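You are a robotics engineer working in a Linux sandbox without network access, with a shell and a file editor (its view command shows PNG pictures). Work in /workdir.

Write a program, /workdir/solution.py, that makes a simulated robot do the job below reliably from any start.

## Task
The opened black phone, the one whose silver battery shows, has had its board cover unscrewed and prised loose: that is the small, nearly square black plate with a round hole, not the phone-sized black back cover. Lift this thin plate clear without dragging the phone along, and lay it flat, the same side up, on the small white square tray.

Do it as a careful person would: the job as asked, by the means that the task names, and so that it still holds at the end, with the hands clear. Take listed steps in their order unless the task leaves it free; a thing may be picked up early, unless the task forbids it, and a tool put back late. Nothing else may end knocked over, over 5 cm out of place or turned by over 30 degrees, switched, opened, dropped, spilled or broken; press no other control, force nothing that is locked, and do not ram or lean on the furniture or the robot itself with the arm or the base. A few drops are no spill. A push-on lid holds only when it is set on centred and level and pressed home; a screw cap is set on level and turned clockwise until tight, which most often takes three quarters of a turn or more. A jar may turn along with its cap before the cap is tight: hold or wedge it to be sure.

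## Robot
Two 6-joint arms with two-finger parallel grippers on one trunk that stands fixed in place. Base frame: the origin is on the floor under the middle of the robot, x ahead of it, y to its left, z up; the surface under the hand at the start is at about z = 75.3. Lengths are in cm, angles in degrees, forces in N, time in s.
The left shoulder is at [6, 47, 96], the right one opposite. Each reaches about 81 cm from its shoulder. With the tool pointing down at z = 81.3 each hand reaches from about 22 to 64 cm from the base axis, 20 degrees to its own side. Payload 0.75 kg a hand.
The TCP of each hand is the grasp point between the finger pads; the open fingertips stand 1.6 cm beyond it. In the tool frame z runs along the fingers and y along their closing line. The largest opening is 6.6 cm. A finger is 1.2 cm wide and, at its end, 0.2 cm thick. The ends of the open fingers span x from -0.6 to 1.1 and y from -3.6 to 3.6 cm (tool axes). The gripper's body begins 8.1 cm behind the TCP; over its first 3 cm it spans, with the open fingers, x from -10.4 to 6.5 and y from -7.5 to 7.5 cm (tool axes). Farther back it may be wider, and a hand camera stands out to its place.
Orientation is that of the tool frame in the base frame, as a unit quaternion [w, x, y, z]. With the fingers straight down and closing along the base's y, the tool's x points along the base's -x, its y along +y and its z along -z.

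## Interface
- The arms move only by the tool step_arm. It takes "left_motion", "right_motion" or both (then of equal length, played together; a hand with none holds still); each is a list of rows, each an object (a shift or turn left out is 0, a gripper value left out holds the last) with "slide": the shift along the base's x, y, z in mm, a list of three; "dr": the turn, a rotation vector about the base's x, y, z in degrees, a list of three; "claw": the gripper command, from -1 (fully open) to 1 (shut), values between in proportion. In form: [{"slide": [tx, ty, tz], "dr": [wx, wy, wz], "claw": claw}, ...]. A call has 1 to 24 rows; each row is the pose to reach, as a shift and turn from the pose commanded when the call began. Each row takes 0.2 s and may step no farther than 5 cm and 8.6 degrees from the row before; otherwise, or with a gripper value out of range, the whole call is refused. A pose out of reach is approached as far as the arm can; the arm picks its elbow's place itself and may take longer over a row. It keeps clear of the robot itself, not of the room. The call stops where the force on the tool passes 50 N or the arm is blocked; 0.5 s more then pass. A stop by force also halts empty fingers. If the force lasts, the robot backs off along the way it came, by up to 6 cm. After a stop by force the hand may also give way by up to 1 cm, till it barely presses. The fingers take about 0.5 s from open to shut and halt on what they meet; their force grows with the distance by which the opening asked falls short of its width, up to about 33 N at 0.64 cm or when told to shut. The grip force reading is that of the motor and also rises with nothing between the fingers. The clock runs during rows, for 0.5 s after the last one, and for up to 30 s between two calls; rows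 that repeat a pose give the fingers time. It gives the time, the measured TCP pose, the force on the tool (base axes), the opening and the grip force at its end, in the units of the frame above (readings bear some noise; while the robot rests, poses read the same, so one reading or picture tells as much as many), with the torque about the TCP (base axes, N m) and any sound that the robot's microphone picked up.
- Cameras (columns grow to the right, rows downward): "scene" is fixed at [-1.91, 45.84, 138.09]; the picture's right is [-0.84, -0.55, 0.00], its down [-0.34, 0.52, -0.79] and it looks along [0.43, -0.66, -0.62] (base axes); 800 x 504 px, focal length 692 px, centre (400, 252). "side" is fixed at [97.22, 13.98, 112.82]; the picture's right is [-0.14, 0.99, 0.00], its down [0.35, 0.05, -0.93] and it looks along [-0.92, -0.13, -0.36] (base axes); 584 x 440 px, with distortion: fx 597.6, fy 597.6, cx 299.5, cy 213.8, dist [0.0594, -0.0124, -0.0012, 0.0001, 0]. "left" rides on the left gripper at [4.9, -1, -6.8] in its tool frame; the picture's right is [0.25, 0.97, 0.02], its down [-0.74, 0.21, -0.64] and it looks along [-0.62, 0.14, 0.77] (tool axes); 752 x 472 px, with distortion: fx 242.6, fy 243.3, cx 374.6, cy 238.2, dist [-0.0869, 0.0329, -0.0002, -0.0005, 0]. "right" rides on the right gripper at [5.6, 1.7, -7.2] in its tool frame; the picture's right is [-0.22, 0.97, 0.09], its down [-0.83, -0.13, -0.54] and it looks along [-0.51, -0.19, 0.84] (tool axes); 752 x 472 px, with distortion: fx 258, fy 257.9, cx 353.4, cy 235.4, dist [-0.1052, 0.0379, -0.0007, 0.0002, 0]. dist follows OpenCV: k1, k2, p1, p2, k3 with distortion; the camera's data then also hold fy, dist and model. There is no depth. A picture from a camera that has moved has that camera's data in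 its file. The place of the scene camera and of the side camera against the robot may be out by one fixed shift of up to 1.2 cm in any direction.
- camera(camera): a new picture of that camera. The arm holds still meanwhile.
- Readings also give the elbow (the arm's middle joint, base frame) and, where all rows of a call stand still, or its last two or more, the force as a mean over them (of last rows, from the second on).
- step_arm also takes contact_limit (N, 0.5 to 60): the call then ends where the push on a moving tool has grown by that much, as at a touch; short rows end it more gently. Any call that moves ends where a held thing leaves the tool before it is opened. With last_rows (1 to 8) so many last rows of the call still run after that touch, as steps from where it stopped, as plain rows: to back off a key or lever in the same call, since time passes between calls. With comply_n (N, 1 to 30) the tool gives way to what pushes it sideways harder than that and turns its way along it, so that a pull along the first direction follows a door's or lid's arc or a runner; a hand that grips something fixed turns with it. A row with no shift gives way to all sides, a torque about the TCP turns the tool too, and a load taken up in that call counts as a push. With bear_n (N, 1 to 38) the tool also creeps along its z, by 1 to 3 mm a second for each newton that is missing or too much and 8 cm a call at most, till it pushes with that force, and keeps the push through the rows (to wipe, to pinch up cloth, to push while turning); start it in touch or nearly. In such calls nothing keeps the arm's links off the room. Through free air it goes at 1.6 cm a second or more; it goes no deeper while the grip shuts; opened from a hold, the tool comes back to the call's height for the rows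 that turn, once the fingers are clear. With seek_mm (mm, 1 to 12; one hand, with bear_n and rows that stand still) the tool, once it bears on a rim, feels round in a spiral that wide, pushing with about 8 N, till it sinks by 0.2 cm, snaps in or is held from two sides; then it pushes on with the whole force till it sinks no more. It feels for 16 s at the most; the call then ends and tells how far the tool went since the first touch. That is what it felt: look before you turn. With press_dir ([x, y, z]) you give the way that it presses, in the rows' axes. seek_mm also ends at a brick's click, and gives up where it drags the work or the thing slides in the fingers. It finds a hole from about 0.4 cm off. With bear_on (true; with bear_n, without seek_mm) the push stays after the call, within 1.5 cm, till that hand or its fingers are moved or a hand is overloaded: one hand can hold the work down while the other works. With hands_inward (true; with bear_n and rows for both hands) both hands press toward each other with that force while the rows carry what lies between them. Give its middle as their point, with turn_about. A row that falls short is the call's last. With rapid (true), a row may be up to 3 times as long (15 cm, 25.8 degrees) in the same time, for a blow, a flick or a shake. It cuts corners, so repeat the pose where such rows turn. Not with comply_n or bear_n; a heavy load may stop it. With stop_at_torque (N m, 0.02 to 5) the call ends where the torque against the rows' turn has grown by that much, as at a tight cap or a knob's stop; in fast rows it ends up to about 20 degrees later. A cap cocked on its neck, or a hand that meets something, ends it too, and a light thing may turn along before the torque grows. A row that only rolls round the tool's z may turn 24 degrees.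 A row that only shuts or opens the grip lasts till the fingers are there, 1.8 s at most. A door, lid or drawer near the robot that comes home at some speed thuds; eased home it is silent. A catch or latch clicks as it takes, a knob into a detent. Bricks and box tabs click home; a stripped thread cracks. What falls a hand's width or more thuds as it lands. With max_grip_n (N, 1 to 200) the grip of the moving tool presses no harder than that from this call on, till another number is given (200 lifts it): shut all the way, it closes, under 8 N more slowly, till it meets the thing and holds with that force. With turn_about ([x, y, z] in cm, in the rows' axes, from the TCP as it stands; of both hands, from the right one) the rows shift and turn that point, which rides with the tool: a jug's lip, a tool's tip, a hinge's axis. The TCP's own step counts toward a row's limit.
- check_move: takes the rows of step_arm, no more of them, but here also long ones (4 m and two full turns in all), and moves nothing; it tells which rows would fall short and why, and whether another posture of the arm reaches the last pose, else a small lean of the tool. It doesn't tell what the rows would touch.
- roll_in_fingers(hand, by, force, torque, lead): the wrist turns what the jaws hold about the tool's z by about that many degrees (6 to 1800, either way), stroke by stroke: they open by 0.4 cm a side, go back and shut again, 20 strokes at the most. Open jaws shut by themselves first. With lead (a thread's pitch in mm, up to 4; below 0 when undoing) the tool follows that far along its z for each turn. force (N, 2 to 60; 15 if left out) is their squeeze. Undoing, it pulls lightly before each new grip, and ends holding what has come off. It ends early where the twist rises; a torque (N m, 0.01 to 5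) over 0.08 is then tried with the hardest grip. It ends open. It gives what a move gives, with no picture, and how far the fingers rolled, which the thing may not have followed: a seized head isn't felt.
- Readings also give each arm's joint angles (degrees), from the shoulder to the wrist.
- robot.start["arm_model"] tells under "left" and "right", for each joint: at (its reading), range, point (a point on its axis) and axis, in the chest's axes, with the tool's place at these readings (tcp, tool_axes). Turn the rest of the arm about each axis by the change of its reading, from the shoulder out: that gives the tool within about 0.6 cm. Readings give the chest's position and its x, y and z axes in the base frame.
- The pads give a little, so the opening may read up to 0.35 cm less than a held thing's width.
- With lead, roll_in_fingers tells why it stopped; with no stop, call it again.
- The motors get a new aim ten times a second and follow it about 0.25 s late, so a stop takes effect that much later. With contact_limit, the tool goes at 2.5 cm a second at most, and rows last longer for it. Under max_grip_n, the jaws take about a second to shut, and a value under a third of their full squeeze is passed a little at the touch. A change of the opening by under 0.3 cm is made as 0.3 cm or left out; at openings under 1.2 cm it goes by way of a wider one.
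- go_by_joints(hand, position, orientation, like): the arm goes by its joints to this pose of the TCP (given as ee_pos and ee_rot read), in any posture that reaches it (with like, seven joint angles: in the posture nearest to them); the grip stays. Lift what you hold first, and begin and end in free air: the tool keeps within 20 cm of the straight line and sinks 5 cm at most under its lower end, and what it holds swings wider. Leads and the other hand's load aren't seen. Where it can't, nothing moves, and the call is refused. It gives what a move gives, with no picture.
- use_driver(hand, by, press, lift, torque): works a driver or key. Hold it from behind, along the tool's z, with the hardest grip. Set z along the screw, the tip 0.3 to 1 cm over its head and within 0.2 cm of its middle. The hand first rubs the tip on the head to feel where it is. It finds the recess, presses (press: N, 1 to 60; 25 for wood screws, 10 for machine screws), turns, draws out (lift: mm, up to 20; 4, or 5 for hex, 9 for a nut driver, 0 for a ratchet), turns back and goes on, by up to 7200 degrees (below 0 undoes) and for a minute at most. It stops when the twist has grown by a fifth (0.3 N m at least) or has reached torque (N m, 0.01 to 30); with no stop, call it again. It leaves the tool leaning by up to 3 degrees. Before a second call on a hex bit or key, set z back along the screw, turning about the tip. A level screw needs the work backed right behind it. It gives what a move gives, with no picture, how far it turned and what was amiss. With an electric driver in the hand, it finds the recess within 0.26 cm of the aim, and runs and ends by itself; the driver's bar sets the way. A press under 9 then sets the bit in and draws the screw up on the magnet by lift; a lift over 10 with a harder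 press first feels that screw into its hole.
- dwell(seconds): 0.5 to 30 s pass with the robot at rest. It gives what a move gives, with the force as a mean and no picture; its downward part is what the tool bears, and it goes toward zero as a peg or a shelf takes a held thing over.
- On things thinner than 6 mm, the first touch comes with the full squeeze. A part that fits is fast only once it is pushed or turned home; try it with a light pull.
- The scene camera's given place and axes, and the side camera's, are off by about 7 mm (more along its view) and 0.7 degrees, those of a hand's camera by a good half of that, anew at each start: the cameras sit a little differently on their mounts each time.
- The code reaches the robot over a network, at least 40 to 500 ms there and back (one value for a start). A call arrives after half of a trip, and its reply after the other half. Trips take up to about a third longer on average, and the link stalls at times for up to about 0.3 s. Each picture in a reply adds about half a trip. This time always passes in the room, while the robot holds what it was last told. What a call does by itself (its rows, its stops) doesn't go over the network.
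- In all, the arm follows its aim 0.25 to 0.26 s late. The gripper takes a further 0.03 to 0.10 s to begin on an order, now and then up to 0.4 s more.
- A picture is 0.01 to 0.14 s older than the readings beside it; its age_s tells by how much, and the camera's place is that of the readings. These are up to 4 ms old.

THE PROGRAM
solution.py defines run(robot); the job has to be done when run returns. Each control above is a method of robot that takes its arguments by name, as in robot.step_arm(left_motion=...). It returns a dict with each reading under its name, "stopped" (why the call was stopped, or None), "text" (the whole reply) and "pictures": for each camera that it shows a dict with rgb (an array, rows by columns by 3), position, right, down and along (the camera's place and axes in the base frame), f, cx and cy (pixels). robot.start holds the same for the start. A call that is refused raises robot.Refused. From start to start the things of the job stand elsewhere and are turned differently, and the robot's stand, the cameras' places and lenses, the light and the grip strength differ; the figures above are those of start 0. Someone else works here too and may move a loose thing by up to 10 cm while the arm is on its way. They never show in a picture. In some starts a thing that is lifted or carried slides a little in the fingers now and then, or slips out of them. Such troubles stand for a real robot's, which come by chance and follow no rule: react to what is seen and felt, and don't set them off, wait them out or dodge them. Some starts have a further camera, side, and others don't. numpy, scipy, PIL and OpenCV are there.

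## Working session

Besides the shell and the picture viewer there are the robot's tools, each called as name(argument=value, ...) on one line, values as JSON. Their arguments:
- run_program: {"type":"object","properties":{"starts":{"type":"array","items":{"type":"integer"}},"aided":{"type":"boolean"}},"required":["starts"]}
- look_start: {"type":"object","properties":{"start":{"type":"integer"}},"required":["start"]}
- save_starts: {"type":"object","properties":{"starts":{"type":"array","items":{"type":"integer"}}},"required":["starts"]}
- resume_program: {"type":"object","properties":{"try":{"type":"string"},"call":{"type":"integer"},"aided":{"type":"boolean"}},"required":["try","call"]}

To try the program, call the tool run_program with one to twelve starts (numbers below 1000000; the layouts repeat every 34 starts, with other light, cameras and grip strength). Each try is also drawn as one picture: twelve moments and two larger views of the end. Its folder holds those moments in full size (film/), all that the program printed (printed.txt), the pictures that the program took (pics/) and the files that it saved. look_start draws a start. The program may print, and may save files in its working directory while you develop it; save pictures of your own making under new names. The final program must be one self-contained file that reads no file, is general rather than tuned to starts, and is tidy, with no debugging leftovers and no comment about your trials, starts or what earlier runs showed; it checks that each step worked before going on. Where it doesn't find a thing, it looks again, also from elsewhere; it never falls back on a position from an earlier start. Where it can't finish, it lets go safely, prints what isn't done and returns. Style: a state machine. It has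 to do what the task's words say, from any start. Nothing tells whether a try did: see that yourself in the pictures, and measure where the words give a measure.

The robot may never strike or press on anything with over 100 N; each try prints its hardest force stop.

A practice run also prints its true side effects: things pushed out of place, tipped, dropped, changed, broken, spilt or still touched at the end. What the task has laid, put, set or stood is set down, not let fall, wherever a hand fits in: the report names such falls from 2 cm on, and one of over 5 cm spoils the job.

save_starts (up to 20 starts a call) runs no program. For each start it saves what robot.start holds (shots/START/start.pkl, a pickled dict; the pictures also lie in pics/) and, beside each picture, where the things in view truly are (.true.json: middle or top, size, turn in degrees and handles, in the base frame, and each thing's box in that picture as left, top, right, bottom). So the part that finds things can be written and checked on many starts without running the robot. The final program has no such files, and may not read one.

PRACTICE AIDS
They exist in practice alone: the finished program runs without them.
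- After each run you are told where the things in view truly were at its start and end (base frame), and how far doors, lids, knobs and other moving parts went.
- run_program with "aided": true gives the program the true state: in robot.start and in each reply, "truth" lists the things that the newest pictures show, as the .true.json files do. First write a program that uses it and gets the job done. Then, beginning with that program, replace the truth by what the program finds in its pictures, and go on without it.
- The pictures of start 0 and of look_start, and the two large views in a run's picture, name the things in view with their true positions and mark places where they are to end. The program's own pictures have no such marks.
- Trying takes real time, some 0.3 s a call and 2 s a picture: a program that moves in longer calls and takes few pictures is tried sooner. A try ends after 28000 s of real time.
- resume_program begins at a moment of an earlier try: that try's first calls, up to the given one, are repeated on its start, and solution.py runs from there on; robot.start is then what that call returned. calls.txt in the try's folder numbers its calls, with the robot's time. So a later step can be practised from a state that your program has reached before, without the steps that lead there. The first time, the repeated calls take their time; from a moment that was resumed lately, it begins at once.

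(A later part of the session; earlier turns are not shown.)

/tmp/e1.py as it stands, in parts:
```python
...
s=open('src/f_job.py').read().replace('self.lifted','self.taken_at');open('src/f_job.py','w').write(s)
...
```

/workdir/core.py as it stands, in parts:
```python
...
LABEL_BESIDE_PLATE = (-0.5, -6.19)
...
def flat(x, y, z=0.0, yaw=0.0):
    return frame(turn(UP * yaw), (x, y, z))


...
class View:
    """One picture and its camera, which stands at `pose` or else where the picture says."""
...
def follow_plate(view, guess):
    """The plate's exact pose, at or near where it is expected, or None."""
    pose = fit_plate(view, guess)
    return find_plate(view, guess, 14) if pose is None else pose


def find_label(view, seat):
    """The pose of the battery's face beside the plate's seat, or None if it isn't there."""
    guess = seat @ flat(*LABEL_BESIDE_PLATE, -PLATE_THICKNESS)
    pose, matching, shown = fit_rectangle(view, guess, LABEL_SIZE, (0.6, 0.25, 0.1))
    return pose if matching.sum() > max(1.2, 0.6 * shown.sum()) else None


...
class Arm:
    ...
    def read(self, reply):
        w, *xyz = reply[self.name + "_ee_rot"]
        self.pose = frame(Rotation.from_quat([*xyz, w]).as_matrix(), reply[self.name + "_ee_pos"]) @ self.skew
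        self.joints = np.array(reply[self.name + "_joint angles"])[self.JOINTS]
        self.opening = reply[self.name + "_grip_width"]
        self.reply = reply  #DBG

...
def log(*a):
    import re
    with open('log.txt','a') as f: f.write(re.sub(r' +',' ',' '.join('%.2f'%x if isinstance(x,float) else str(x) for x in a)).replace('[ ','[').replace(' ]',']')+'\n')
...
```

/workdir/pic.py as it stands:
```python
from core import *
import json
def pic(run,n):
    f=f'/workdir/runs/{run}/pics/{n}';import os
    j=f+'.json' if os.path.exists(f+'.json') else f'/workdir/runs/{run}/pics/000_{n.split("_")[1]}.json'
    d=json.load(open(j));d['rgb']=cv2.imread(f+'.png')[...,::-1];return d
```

resume_program(try="027_start3007", call=371)

```text
start 3007: the program ran to its end; ended at 968 s after 704 calls; force stops 0; side effects: none; picture: runs/030_start3007/film.png
truly, at the start (base frame, cm): board cover middle [34.9, 3.6, 76.3], turned 89.0 degrees; battery tray middle [36.3, -17.9, 75.6], turned -69.0 degrees; open phone middle [39.2, 3.0, 75.8], turned 89.0 degrees; phone battery middle [40.4, 3.0, 76.1], turned 89.0 degrees; speaker cover middle [45.7, 2.8, 76.1], turned 89.0 degrees; screw dish middle [56.1, 9.1, 76.2], turned 130.0 degrees; phone middle [58.2, -31.0, 79.5], turned 105.0 degrees; phone middle [58.5, -31.9, 79.6], turned 105.0 degrees; phone middle [59.2, -32.7, 79.6], turned 105.0 degrees; phone middle [59.5, -33.6, 79.6], turned 104.0 degrees; phone frame middle [60.2, -34.3, 79.7], turned 105.0 degrees; wrist strap middle [59.9, -18.3, 76.4], its own corners [[67.1, -19.7, 76.3], [67.1, -17.7, 76.3], [67.1, -17.7, 76.1], [67.1, -19.7, 76.2]], 54% lying open; phone middle [62.0, -36.5, 79.7], turned 103.0 degrees; phone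 middle [62.1, -35.6, 79.1], turned 105.0 degrees; phone middle [62.5, -37.6, 79.5], turned 105.0 degrees; wrist strap middle [61.0, -16.1, 76.3], its own corners [[67.2, -19.0, 75.9], [67.8, -16.9, 75.8], [67.8, -16.9, 75.7], [67.2, -19.0, 75.7]], 61% lying open
truly, at the end (base frame, cm): board cover middle [36.7, -18.1, 75.9], turned 111.0 degrees; battery tray middle [36.5, -17.9, 75.6], turned -69.0 degrees; bottle cap middle [47.4, 54.1, 89.1], turned 94.0 degrees; phone battery middle [41.2, 3.9, 76.1], turned 87.0 degrees; open phone middle [40.0, 3.9, 75.8], turned 87.0 degrees; wrist strap middle [59.9, -18.3, 76.4], its own corners [[67.1, -19.7, 76.3], [67.1, -17.7, 76.3], [67.1, -17.7, 76.1], [67.1, -19.7, 76.2]], 54% lying open; speaker cover middle [46.5, 3.6, 76.1], turned 87.0 degrees; wrist strap middle [61.0, -16.1, 76.3], its own corners [[67.2, -19.0, 75.9], [67.8, -16.9, 75.8], [67.8, -16.9, 75.7], [67.2, -19.0, 75.7]], 61% lying open; phone middle [58.2, -31.0, 79.5], turned 105.0 degrees; key tag middle [61.8, -19.0, 75.7], turned to -0.3 degrees (shut -85.0, open 85.0); phone middle [58.5, -31.9, 79.6], turned 105.0 degrees; phone middle [59.2, -32.7, 79.6], turned 105.0 degrees; phone middle [59.5, -33.6, 79.6], turned 104.0 degrees; distilled water bottle middle [47.4, 54.1, 82.5], turned 94.0 degrees; back cover middle [63.3, -6.4, 76.0], turned -142.0 degrees; phone frame middle [60.2, -34.3, 79.7], turned 105.0 degrees
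truly, parts that move: key tag turns from -85 (shut) to 85 (open) degrees: -0.3 at the start, -0.3 to -0.3 on the way, -0.3 at the end; boards drawer slides from 0 (shut) to 90 (open) mm: 0 at the start, 0 to 0 on the way, 0 at the end; cameras drawer slides from 0 (shut) to 90 (open) mm: 0 at the start, 0 to 0 on the way, 0 at the end; speakers drawer slides from 0 (shut) to 90 (open) mm: 0 at the start, 0 to 0 on the way, 0 at the end; bath lid turns from 0 (shut) to 100 (open) degrees: -0 at the start, -0 to -0 on the way, -0 at the end; swabs drawer slides from 0 (shut) to 90 (open) mm: -0 at the start, -0 to -0 on the way, -0 at the end; batteries drawer slides from 0 (shut) to 90 (open) mm: 0 at the start, 0 to 0 on the way, 0 at the end
The step 'lift' was cut short: the plate isn't in the fingers
The step 'lift' was cut short: the plate isn't in the fingers
The step 'lift' was cut short: the plate isn't in the fingers
The step 'touch' was cut short: the hand bears on something
The step 'pinch' was cut short: stopped in row 3 (right hand): the held thing left the tool; the commanded pose is now the measured one
Done: the board cover lies flat on the tray.
```

```bash
cd /workdir && python lg.py $(ls runs | tail -1 | cut -c1-3) a | grep -v "^force" | head -70
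```

```text
# 030_start3007
fingers [-0.13 0.34 0.23 0.07 -0.05 -0.1] [1. 0.98]
== back_off 335.20
seen [34.7 4.2 76.7 89. 4.1]
== touch 339.30
hover 2.03 [-0.52 -0.23 0.62 5.63 0.1] 1.00
hover 1.38 [0.32 -0.02 0.03 1.66 0.67] 2.40
hover 1.06 [0.22 0.03 -0.06 1.38 0.3] 1.50
hover 0.91 [0.06 0.09 0.07 0.36 -0.24] 2.20
hover 0.73 [0.05 0.03 -0.01 0.2 -0.14] 2.80
5x land 0.06 [-0.04 0.07 0.39 0.29 -0.07] 10.50
== pinch 356.80
pinch 4.60 1.40 [-0.12 0.31 -0.05] [0.09 0.7 -0.12]
== back_off 359.40
seen [35.1 3.8 76.7 89. 0.]
== touch 369.40
hover 1.34 [-0.22 -0.23 -0.39 0.45 0.02] 1.50
hover 0.67 [-0.1 -0.17 -0.22 0.18 -0.11] 2.00
hover 0.67 [0.01 -0.02 0.26 0.16 -0.15] 2.10
hover 0.68 [0.09 -0.06 0.03 -0.18 0.06] 2.10
2x land 0.32 [0.03 0.12 -0.08 0.27 0.06] 2.50
hover 0.29 [0.16 0.17 -0.04 -0.11 0.21] 3.00
hover -0.01 [0.09 -0.06 0.07 -0.19 0.1] 2.00
2x hover 0.15 [-0.12 -0.16 -0.23 0.07 0.05] 3.10
hover 0.06 [0.11 -0.18 -0.46 -0.2 -0.22] 2.60
2x hover 0.35 [-0.01 -0.08 -0.12 0.1 -0.03] 4.10
hover 0.15 [0.02 -0.09 -0.35 -0.01 0.01] 2.10
hover -0.06 [0.12 0.1 -0.16 -0.17 0.03] 3.80
3x hover 0.60 [0.01 -0. 0.1 -0.1 0.03] 3.50
land 0.25 [-0.03 -0.05 0.35 0. -0.05] 3.40
land -0.07 [-0.07 -0.06 0.1 0.29 0.04] 6.00
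2x land -0.08 [-0.06 -0.06 -0.13 0.08 -0.11] 9.60
== slide 448.40
slide [35. 3.6 78.1 90. 179.8] [-15.3, -23.1, 9.9] [35. 3.9 76.6 89. 0.2]
slide [35.2 3.7 78.1 90. 179.8] [-16.1, -23.9, 9.7] [35.2 4.1 76.6 89. 0.2]
slide [35.3 3.8 78.1 90. 179.7] [-17.6, -24.1, 8.2] [35.3 4.1 76.6 89. 0.3]
== approach 461.40
grip right 0 0
fingers [-0.13 0.34 0.23 0.05 -0.07 -0.11] [1. 1.]
seen [36.1 3.7 77. 87. 0.6]
== touch 475.40
2x hover 1.54 [0.18 0.02 0.28 -0.17 0.25] 5.30
hover 0.43 [0.09 0.01 0.06 0.27 -0.16] 2.40
land 0.26 [0.09 0.02 0. 0.38 -0.11] 2.50
land 0.04 [0.09 0.04 0.18 0.23 -0.22] 5.00
land 0.04 [0.11 0.04 -0.05 0.13 -0.48] 6.70
land 0.04 [0.11 0.04 0.04 0.11 -0.46] 8.30
== pinch 490.90
pinch 5.01 9.00 [0.07 -0.02 -0.05] [0.31 0.19 -0.96]
== lift 495.90
trouble LostSight("the plate isn't in the fingers")
== back_off 503.10
seen [35.4 4.2 76.7 88. 0.2]
== touch 506.30
hover 1.07 [0.15 -0.3 -0.09 -0.17 -1.14] 3.10
hover 0.67 [0.09 -0.11 0.26 0.34 -0.18] 4.10
hover 0.71 [-0.09 0.08 0.11 0.47 0.05] 2.20
hover 0.62 [-0.05 0.05 -0.07 -0. 0.3] 3.00
land 0.58 [-0.13 0.09 0.03 0.26 0.28] 4.10
3x land 0.04 [-0.12 0.08 -0.12 0.36 0.2] 6.50
== pinch 520.20
pinch 4.78 1.20 [-0.13 0.38 -0.05] [0.12 0.33 0.38]
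== back_off 523.30
seen [35.1 4.3 76.7 88. 0.2]
== touch 532.10
2x hover 0.11 [-0.02 0.27 -0.04 0. 0.26] 1.40
2x hover -0.18 [0. 0.17 -5.95 0.88 -0.02] -2.70
3x hover 0.59 [-0.04 -0.01 0.03 -0.12 0.05] 3.50
3x land 0.03 [0.05 -0.08 -0.2 -0.28 0.15] 7.60
== pinch 565.80
```

```bash
cd /workdir && cat > t19.py <<'EOF'
import re,glob,sys
from pic import *
r=sys.argv[1];t0=float(sys.argv[2])
L=open(f'runs/{r}/log.txt').read().split('\n')
S=[(l.split()[1],float(l.split()[2])) for l in L if l.startswith('== ')]
C=[l.split() for l in open(f'runs/{r}/calls.txt')]
cams=[float(c[1]) for c in C if c[3]=='camera' and float(c[1])>t0]
fs=sorted([f.split('/')[-1][:-4] for f in glob.glob(f'runs/{r}/pics/*.png')],key=lambda s:int(s.split('_')[0]))[-len(cams):]
PL=[l for l in L if l.startswith('pinch')]
P=flat(35.3,4,76.6,88)
def rel(i):
    v=View(pic(r,fs[i]));s=follow_plate(v,P)
    if s is None: return fs[i],None
    for dx in (0,.5,1,-.5,1.5):
        l=find_label(v,s@flat(dx,0))
        if l is not None: return fs[i][:4],(np.r_[LABEL_BESIDE_PLATE,0]-(inv(s)@l)[:3,3])
    return fs[i],None
for (n,t),(n2,t2) in zip(S,S[1:]):
    if n in('pinch','slide'):
        i=max(k for k,c in enumerate(cams) if c<t+.6);print(n,t,*rel(i),*rel(i+(1 if n=='pinch' else 3)),n2)
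EOF
python t19.py 030_start3007 333.5
```

```text
pinch 356.8 444_right None 446_right None back_off
slide 448.4 559_ [-0.56  0.23  0.11] 565_ [-0.55  0.16  0.07] approach
pinch 490.9 601_right None 603_right None lift
pinch 520.2 636_ [-0.    0.13 -0.02] 638_right None back_off
pinch 565.8 691_right None 694_ [-0.53  0.38  0.48] back_off
slide 597.4 731_ [0.05 0.34 0.45] 738_right None approach
pinch 641.8 776_right None 778_right None lift
pinch 673.0 810_right None 812_right None back_off
pinch 729.5 883_ [ 0.01  0.13 -0.  ] 885_right None lift
pinch 788.4 960_right None 962_right None back_off
pinch 871.6 1048_right None 1055 [-0.14  0.22  0.04] back_off
pinch 908.0 1078 [-0.15  0.22 -0.04] 1080_right None lift
```

```bash
cd /workdir && ls && ls src && wc -l src/* && cat final.sh && grep -n "pinches\|nudge" src/*.py
```

```text
__pycache__
ba.py
ba2.py
ba3.py
box.py
build.sh
core.py
core_old.py
covertop.npy
d.py
dev_tail.txt
devlib.txt
e.py
ed.py
exp_head.txt
exp_tail.txt
final.sh
final_024.py
fing.py
fing2.py
geo.py
lg.py
off.py
pic.py
pics
poses0.pkl
poses1.pkl
res_tail.txt
runs
sheet.py
short.py
shots
sl.py
sl2.py
solution.py
src
st.py
start0
t1.py
t10.py
t11.py
t12.py
t13.py
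t14.py
t15.py
t16.py
t17.py
t18.py
t19.py
t2.py
t3.py
t4.pkl
t4.py
t5.py
t6.py
t7.py
t8.py
t9.py
t_coarse.py
t_j.py
t_marks.py
tools_tab.py
v
a_head.py
b_vision.py
c_find.py
d_arm.py
e_plan.py
f_job.py
   80 src/a_head.py
  320 src/b_vision.py
   69 src/c_find.py
  242 src/d_arm.py
  136 src/e_plan.py
  393 src/f_job.py
 1240 total
cd /workdir; cat src/*.py | grep -v '#DBG' > solution.py
src/f_job.py:34:        self.pinches = 0                  # since it was last lifted or slid
src/f_job.py:151:        arm, self.pinches = self.arm, 0
src/f_job.py:164:        self.pinches += 1
src/f_job.py:187:        self.on_phone, self.pinches = False, 0
src/f_job.py:287:        if self.pinches >= 3 and self.near_seat() and self.visits[self.slide] < 2:
```

```bash
cd /workdir && cat src/f_job.py
```

```text
# ---------------------------------------------------------------- the job

class GiveUp(Exception):
    """The job can't be finished."""


class LostSight(Exception):
    """The thing that the hand holds or steers for isn't where it was."""


class Job:
    """A state machine: each state is a method that does one step, checks it and returns the next state.

    survey -> approach -> touch -> pinch -> lift -> carry -> set_down -> release -> inspect -> withdraw

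    Where one grip doesn't serve both places, carry leads by way of rest to a new approach.
    Where the plate has come to lie so that it can't be pinched, touch leads there by way of slide.
    Any trouble leads to back_off, which finds the step to go on with; a dead end leads to reconsider.
    """

    def __init__(self, robot):
        self.robot = robot
        self.arms = [Arm(robot, name) for name in ("right", "left")]
        self.fixed_cameras = [name for name in ("scene", "side") if name in robot.start["pictures"]]
        self.desk = Desk(self.arms)
        self.arm = self.grip = None
        self.plate = None                 # where it was last seen
        self.held = None                  # its pose in the tool frame, while it is held
        self.laid = None                  # how it is to lie, in the tray's frame
        self.searched = []                # places where a close look didn't find it
        self.on_phone = True              # until it has first been lifted clear
        self.pinches = 0                  # since it was last lifted or slid
        self.roll = 0.45                  # the finger on the battery is to touch first; misses adjust this
        self.visits = collections.Counter()

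    def run(self):
        state = self.survey
        try:
            while state:
                self.visits[state] += 1
                log("==", state.__name__, max(a.reply["clock"] for a in self.arms))  #DBG
                if self.visits[state] > MAX_VISITS:
                    raise GiveUp(f"the step '{state.__name__}' came up too often")
                try:
                    state = state()
                except (Blocked, LostSight) as trouble:
                    log("trouble", repr(trouble))  #DBG
                    print(f"The step '{state.__name__}' was cut short: {trouble}")
                    if isinstance(trouble, Blocked) and self.arm and (self.held is None or self.gripping()):
                        self.desk.bumps.append(self.arm.pose)
                    state = self.back_off
            print("Done: the board cover lies flat on the tray.")
        except (GiveUp, self.robot.Refused) as reason:
            self.let_go()
            print(f"Not done: the board cover isn't known to lie flat on the tray; {reason}.")

    # ------------------------------------------------------------ states

    def survey(self):
        """Find plate and tray from afar, in as many views as it takes to be sure of both."""
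        desk, plate = self.desk, None
        plate_rating, tray_rating = LIKELY_PLATE, LIKELY_TRAY if desk.tray is None else SURE_TRAY
        top = flat(*WORKSPACE_MIDDLE, desk.height)
        for view in self.wide_views():
            if tray_rating <= SURE_TRAY:
                rating, pose = find_tray(view, top, WORKSPACE)
                if rating > tray_rating:
                    tray_rating, desk.tray = rating, flat(*pose[:2, 3], desk.height, yaw_of(pose))
            for on_phone in {self.on_phone, False}:
                for rating, pose, _ in search_plate(view, top @ flat(0, 0, 0.5), WORKSPACE, on_phone):
                    rating -= 0.1 * (on_phone != self.on_phone)
                    if rating > plate_rating and all(apart(pose, place) > 3 for place in self.searched):
                        plate_rating, plate = rating, pose
            log("survey", show(plate), plate_rating, show(desk.tray), tray_rating)  #DBG
            if plate_rating > SURE_PLATE and tray_rating > SURE_TRAY:
                break
        if plate is None or desk.tray is None:
            raise GiveUp(f"no camera shows the {'board cover' if plate is None else 'tray'}")
        self.plate = plate
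        return self.approach

    def approach(self):
        """Bring the hand that serves best over the plate, and see the plate from there."""
        choice = self.choose_grip()
        if choice is None:
            return self.reconsider
        self.arm, self.grip = arm, grip = choice
        log("grip", arm.name, grip.end, grip.lean)  #DBG
        for other in self.arms:
            if other is not arm:
                other.park()
        if arm.opening < arm.full_opening - 0.1:
            arm.jaws(arm.full_opening)
        for shift in ((0, 0, 0), (0, 0, 5), (4, 0, 5), (-4, 0, 5)):
            lookout = grip.lookout(arm, self.plate @ flat(*shift))
            if lookout is not None:
                arm.go(lookout - 4 * SHOULDER)
                arm.go(lookout)
            view = arm.look_and_calibrate()
            seen = find_plate(view, self.plate, 18)
            log("seen", show(seen))  #DBG
            if seen is not None and arm.calibrated:
                break
        else:
            self.searched += [self.plate] if seen is None else []
            return self.reconsider
        expected, self.plate = self.plate, arm.level_by(seen)
        view.pose = arm.pose @ arm.eye
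        if self.lies_on_tray(view):
            return self.withdraw
        chosen, better = self.choose_grip() or (None, grip)
        if apart(self.plate, expected) > 4 or (chosen, better.end) != (arm, grip.end):
            return self.approach
        self.grip = better
        return self.touch

    def reconsider(self):
        """What is known leads nowhere: fold the arms away and look at the whole desk anew."""
        for arm in self.arms:
            arm.park()
        if self.visits[self.reconsider] > 4:
            raise GiveUp("it isn't found face up in a place from which the arms can take it to the tray")
        return self.survey

    def touch(self):
        """Set the fingertips down, level, on either side of the plate (on its face, if it is to slide)."""
        arm, held = self.arm, inv(self.grip.tool)
        by_rim = self.near_seat() and not self.grip.stroke

        def locate():
            seen = follow_plate(arm.look(), self.plate)
            if seen is None or apart(seen, self.plate) > 2.5:
                raise LostSight("the plate isn't where it lay")
            self.plate = arm.level_by(seen)
            return self.plate @ frame(turn((self.roll, 0, 0)), (0, by_rim * (RECESS - arm.opening / 2), 0))

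        if abs(arm.opening - self.grip.opening) > 0.2:
            arm.jaws(self.grip.opening)
        if (arm.pose @ held - self.plate)[2, 3] > 4:
            arm.go(arm.posture(self.plate @ self.grip.tool) - SHOULDER * 3 / arm.lever())
        miss = arm.land(held, locate, (0.5, 0.06, 1, 0.25, 3, 1.2), 0.6)
        if self.grip.stroke:
            return self.slide
        astride = abs(miss[1]) < (0.11 if by_rim else 0.2)
        return self.pinch if astride and abs(miss[3]) < 0.5 else self.back_off

    def slide(self):
        """Draw the plate away from the deck or the phone's rim, where the fingers have no room to pinch it."""
        arm, self.pinches = self.arm, 0
        for _ in range(3):
            joints = arm.inverse(flat(*np.array(self.grip.stroke) / 3) @ arm.forward(arm.joints)[0], arm.joints)
            if joints is not None:
                arm.swing(joints - arm.joints, 1.0)
            log("slide", show(arm.pose), arm.reply[arm.name + "_contact_force"], show(follow_plate(arm.look(), arm.pose @ inv(self.grip.tool))))  #DBG
        self.plate = arm.pose @ inv(self.grip.tool)
        arm.rise(3)
        return self.approach

    def pinch(self):
        """Close on the plate's edges. If a finger rides over it instead, roll that finger lower next time."""
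        arm = self.arm
        self.pinches += 1
        arm.jaws(PINCH)
        seen = follow_plate(arm.look(), self.plate)
        if seen is None:
            raise LostSight("the plate isn't between the fingers")
        self.plate, offset = seen, inv(arm.pose @ inv(self.grip.tool)) @ seen
        log("pinch", arm.opening, arm.reply[arm.name + "_grip_force"], offset[:3, 3], turn_vector(offset))  #DBG
        self.note_seat()
        if self.gripping():
            self.held = inv(self.grip.tool)
            return self.lift
        self.roll = np.clip(self.roll - 0.6 * np.sign(offset[1, 3]) * (abs(offset[1, 3]) > 0.1), -1.8, 1.8)
        return self.back_off

    def lift(self):
        """Lift the plate clear, and see that it came and that the phone stayed."""
        self.arm.rise(self.desk.height + CARRY_HEIGHT - self.plate[2, 3])
        view = self.look_past_plate()
        label = find_label(view, self.desk.seat) if self.near_seat() else None
        log("label", show(label), show(self.plate))  #DBG
        if label is not None and self.plate[2, 3] - label[2, 3] < 0.6:
            self.put_down()
            return self.back_off
        self.on_phone, self.pinches = False, 0
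        return self.carry

    def carry(self):
        """Take the plate on in short stages, level and low over the desk, with a look before each."""
        arm, desk, taken = self.arm, self.desk, self.arm.joints
        for _ in range(40):
            self.look_for_tray()
            laying = desk.plan_laying(arm, self.grip, taken, arm.joints)
            if laying is None:
                return self.rest
            goal = self.at_carrying_height(arm.posture(laying.plate @ self.grip.tool))
            stages = max(apart(arm.pose, arm.forward(goal)[0]) / 4, norm(goal - arm.joints) / 25)
            log("carry", show(arm.pose @ self.held), arm.opening, laying.cost, laying.on_tray)  #DBG
            if stages < 0.4:
                self.laid = inv(desk.tray) @ laying.plate
                return self.set_down if laying.on_tray else self.rest
            arm.go(self.at_carrying_height(arm.joints + (goal - arm.joints) / np.ceil(stages)), 2.0)
        raise GiveUp("the arm doesn't get to the tray")

    def rest(self):
        """Lay the plate on the desk, to take it anew with a grip that serves the tray."""
        self.desk.rests += 1
        self.put_down()
        self.arm.rise(3)
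        if self.desk.rests > 3:
            raise GiveUp("no grip serves the tray")
        return self.approach

    def set_down(self):
        """Steer the plate over the middle of the tray and lower it until it rests.

        The plate may hide the tray for part of the way down; then the last sighting holds.
        """
        desk = self.desk

        def locate():
            seen = follow_tray(self.look_past_plate(), desk.tray)
            log("tray", show(seen), find_tray.info)  #DBG
            if seen is not None:
                shift, twist = apart(seen, desk.tray), wrap(yaw_of(seen) - yaw_of(desk.tray), 180)
                desk.tray = flat(*seen[:3, 3], yaw_of(desk.tray) + twist)
                if shift > 3 or abs(twist) > 15:
                    raise LostSight("the tray isn't where it stood")
            return desk.tray @ self.laid

        self.arm.land(self.held, locate, (0.2, 0.2, 1, 1.5, 2.5, 2), 0.3)
        return self.release

    def release(self):
        """Open the fingers a little, draw them up, and see that nothing came along."""
        arm, self.held = self.arm, None
        for opening in (OPEN_TO_LEAVE, OPEN_TO_LEAVE - 0.3, OPEN_TO_LEAVE + 0.3):
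            arm.jaws(opening)
            arm.rise(1.5)
            seen = follow_plate(arm.look(), self.plate)
            if seen is None or (arm.pose - seen @ self.grip.tool)[2, 3] > 0.3:
                return self.inspect
            arm.lower()
        raise GiveUp("it doesn't come off the fingers")

    def inspect(self):
        """See from above that the plate lies flat on the tray; if not, it is taken up again."""
        self.arm.rise(5)
        view = self.arm.look()
        seen = follow_plate(view, self.plate)
        if seen is not None:
            self.plate = seen
            if self.lies_on_tray(view):
                return self.withdraw
        if self.visits[self.release] > 3:
            raise GiveUp("after several layings it isn't seen in the tray's middle")
        return self.reconsider if self.visits[self.release] == 2 else self.approach

    def withdraw(self):
        """Take the hand well away."""
        self.arm.rise(8)
        return None

    def back_off(self):
        """After a miss, a slip, a stop or a loss of sight: get clear, and go on from what the hand then holds."""
        arm, desk = self.arm, self.desk
        if len(desk.bumps) > 3:
            raise GiveUp("the hand keeps meeting something")
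        if arm is None:
            return self.survey
        if self.held is not None and self.gripping():
            arm.rise(desk.height + CARRY_HEIGHT - (arm.pose @ self.held)[2, 3])
            return self.carry
        self.held = None
        arm.jaws(OPEN_TO_TAKE)
        arm.rise(max(desk.height + 4.2 - arm.pose[2, 3], 1))
        seen = find_plate(arm.look(), flat(*arm.pose[:2, 3], desk.height + 0.5), 18)
        log("seen", show(seen))  #DBG
        if seen is None:
            self.plate = flat(*self.plate[:2, 3], desk.height + 0.5, yaw_of(self.plate))
            return self.approach
        self.plate, tool = seen, seen @ self.grip.tool
        if apart(seen, desk.tray) < 1.5:
            return self.inspect
        if self.pinches >= 3 and self.near_seat() and self.visits[self.slide] < 2:
            self.grip = Grip(self.grip.end, self.grip.lean, stroke=tuple(-desk.seat[:2, 1]))
        beneath = apart(tool, arm.pose) < 2.5 and norm(turn_vector(tool @ inv(arm.pose))) < 12
        return self.touch if beneath and arm.reach(tool)[0] < 1 and desk.hazard(tool) < 4 else self.approach

    # ------------------------------------------------------------ seeing

    def wide_views(self):
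        """Ever more views of the desk: as things stand, with the arms folded away, then from the hands."""
        for name in self.fixed_cameras[:1]:
            yield View(take_picture(self.robot, name))
        for arm in self.arms:
            arm.park()
        for name in self.fixed_cameras:
            yield View(take_picture(self.robot, name))
        for arm in self.arms:
            for bearing in (55, 15, -30):
                arm.go(np.array([bearing, 15, 70, 0, 80, 0]))
                yield arm.look()
            arm.park()

    def look_past_plate(self):
        """Look, make sure of the plate in the fingers, and give the view with both blanked out."""
        arm = self.arm
        view = arm.look()
        seen = follow_plate(view, arm.pose @ self.held)
        if seen is None or not self.gripping():
            raise LostSight("the plate isn't in the fingers")
        offset = inv(arm.pose @ self.held) @ seen
        log("in hand", (self.grip.tool @ inv(arm.pose) @ seen)[:3, 3], turn_vector(self.grip.tool @ inv(arm.pose) @ seen), arm.opening, arm.reply["clock"])  #DBG
        self.held[:] = self.held @ flat(*offset[:2, 3], 0, yaw_of(offset))   # in place: a landing steers by it
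        self.plate = seen
        hide_fingers(view, arm.pose, arm.opening)
        hide_plate(view, seen)
        return view

    def look_for_tray(self):
        """With the plate in hand, see where the tray stands now. The fixed cameras tell only of a large shift."""
        desk = self.desk
        last = flat(*desk.tray[:2, 3], desk.height + 0.1, yaw_of(desk.tray))
        for name in (None, *self.fixed_cameras):
            seen = follow_tray(View(take_picture(self.robot, name)) if name else self.look_past_plate(), last)
            log("tray by", name, show(seen), find_tray.info)  #DBG
            if seen is not None:
                close = not name and apart(seen, self.plate) < 10
                if not name or apart(seen, last) > 4:
                    desk.tray = flat(*seen[:2, 3], (seen if close else last)[2, 3], yaw_of(seen))
                return

    def lies_on_tray(self, view):
        """Whether this view shows the plate lying flat about the middle of the tray."""
        hide_fingers(view, self.arm.pose, self.arm.opening)
        hide_plate(view, self.plate)
        tray = follow_tray(view, self.desk.tray)
        if tray is None:
            return False
        self.desk.tray = flat(*tray[:3, 3], yaw_of(tray))
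        if apart(self.plate, tray) < 3: log("final", (inv(tray) @ self.plate)[:3, 3], turn_vector(inv(tray) @ self.plate))  #DBG
        return apart(self.plate, tray) < 1 and tilt_of(inv(tray) @ self.plate) < 5

    def gripping(self):
        return PINCH + 0.25 < self.arm.opening < PLATE_SIZE[1] + 0.2

    def near_seat(self):
        return apart(self.plate, self.desk.seat) < 4

    def note_seat(self):
        if self.on_phone:
            self.desk.seat, self.desk.height = self.plate, self.plate[2, 3] - SEAT_HEIGHT

    # ------------------------------------------------------------ handling

    def choose_grip(self):
        """The arm and grip to take the plate with, or first to slide it into reach, or None."""
        self.note_seat()
        favourite = self.grip and (self.arm, self.grip.end)
        choice = self.desk.plan_taking(self.plate, favourite)
        if choice is None and not self.on_phone and self.plate[0, 3] < DECK_FRONT + 12:
            return self.desk.plan_sliding(self.plate, favourite)
        return choice

    def at_carrying_height(self, joints):
        """The joint angles near the given ones that hold the plate level at carrying height."""
        plate = self.arm.forward(joints, self.held)[0]
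        level = flat(*plate[:2, 3], self.desk.height + CARRY_HEIGHT, yaw_of(plate))
        exact = self.arm.inverse(self.arm.drawn_in(level @ inv(self.held)), joints)
        return joints if exact is None else exact

    def put_down(self):
        """Set the plate down where it is."""
        self.arm.lower()
        self.plate, self.held = self.arm.pose @ self.held, None
        self.arm.jaws(OPEN_TO_LEAVE)

    def let_go(self):
        """Leave everything lying and take the hand away."""
        if self.held is not None:
            with contextlib.suppress(Blocked, self.robot.Refused):
                self.put_down()
        for _ in range(3 if self.arm else 0):
            with contextlib.suppress(Blocked, self.robot.Refused):
                self.arm.rise(self.desk.height + 14 - self.arm.pose[2, 3])
                break


def run(robot):
    Job(robot).run()
```

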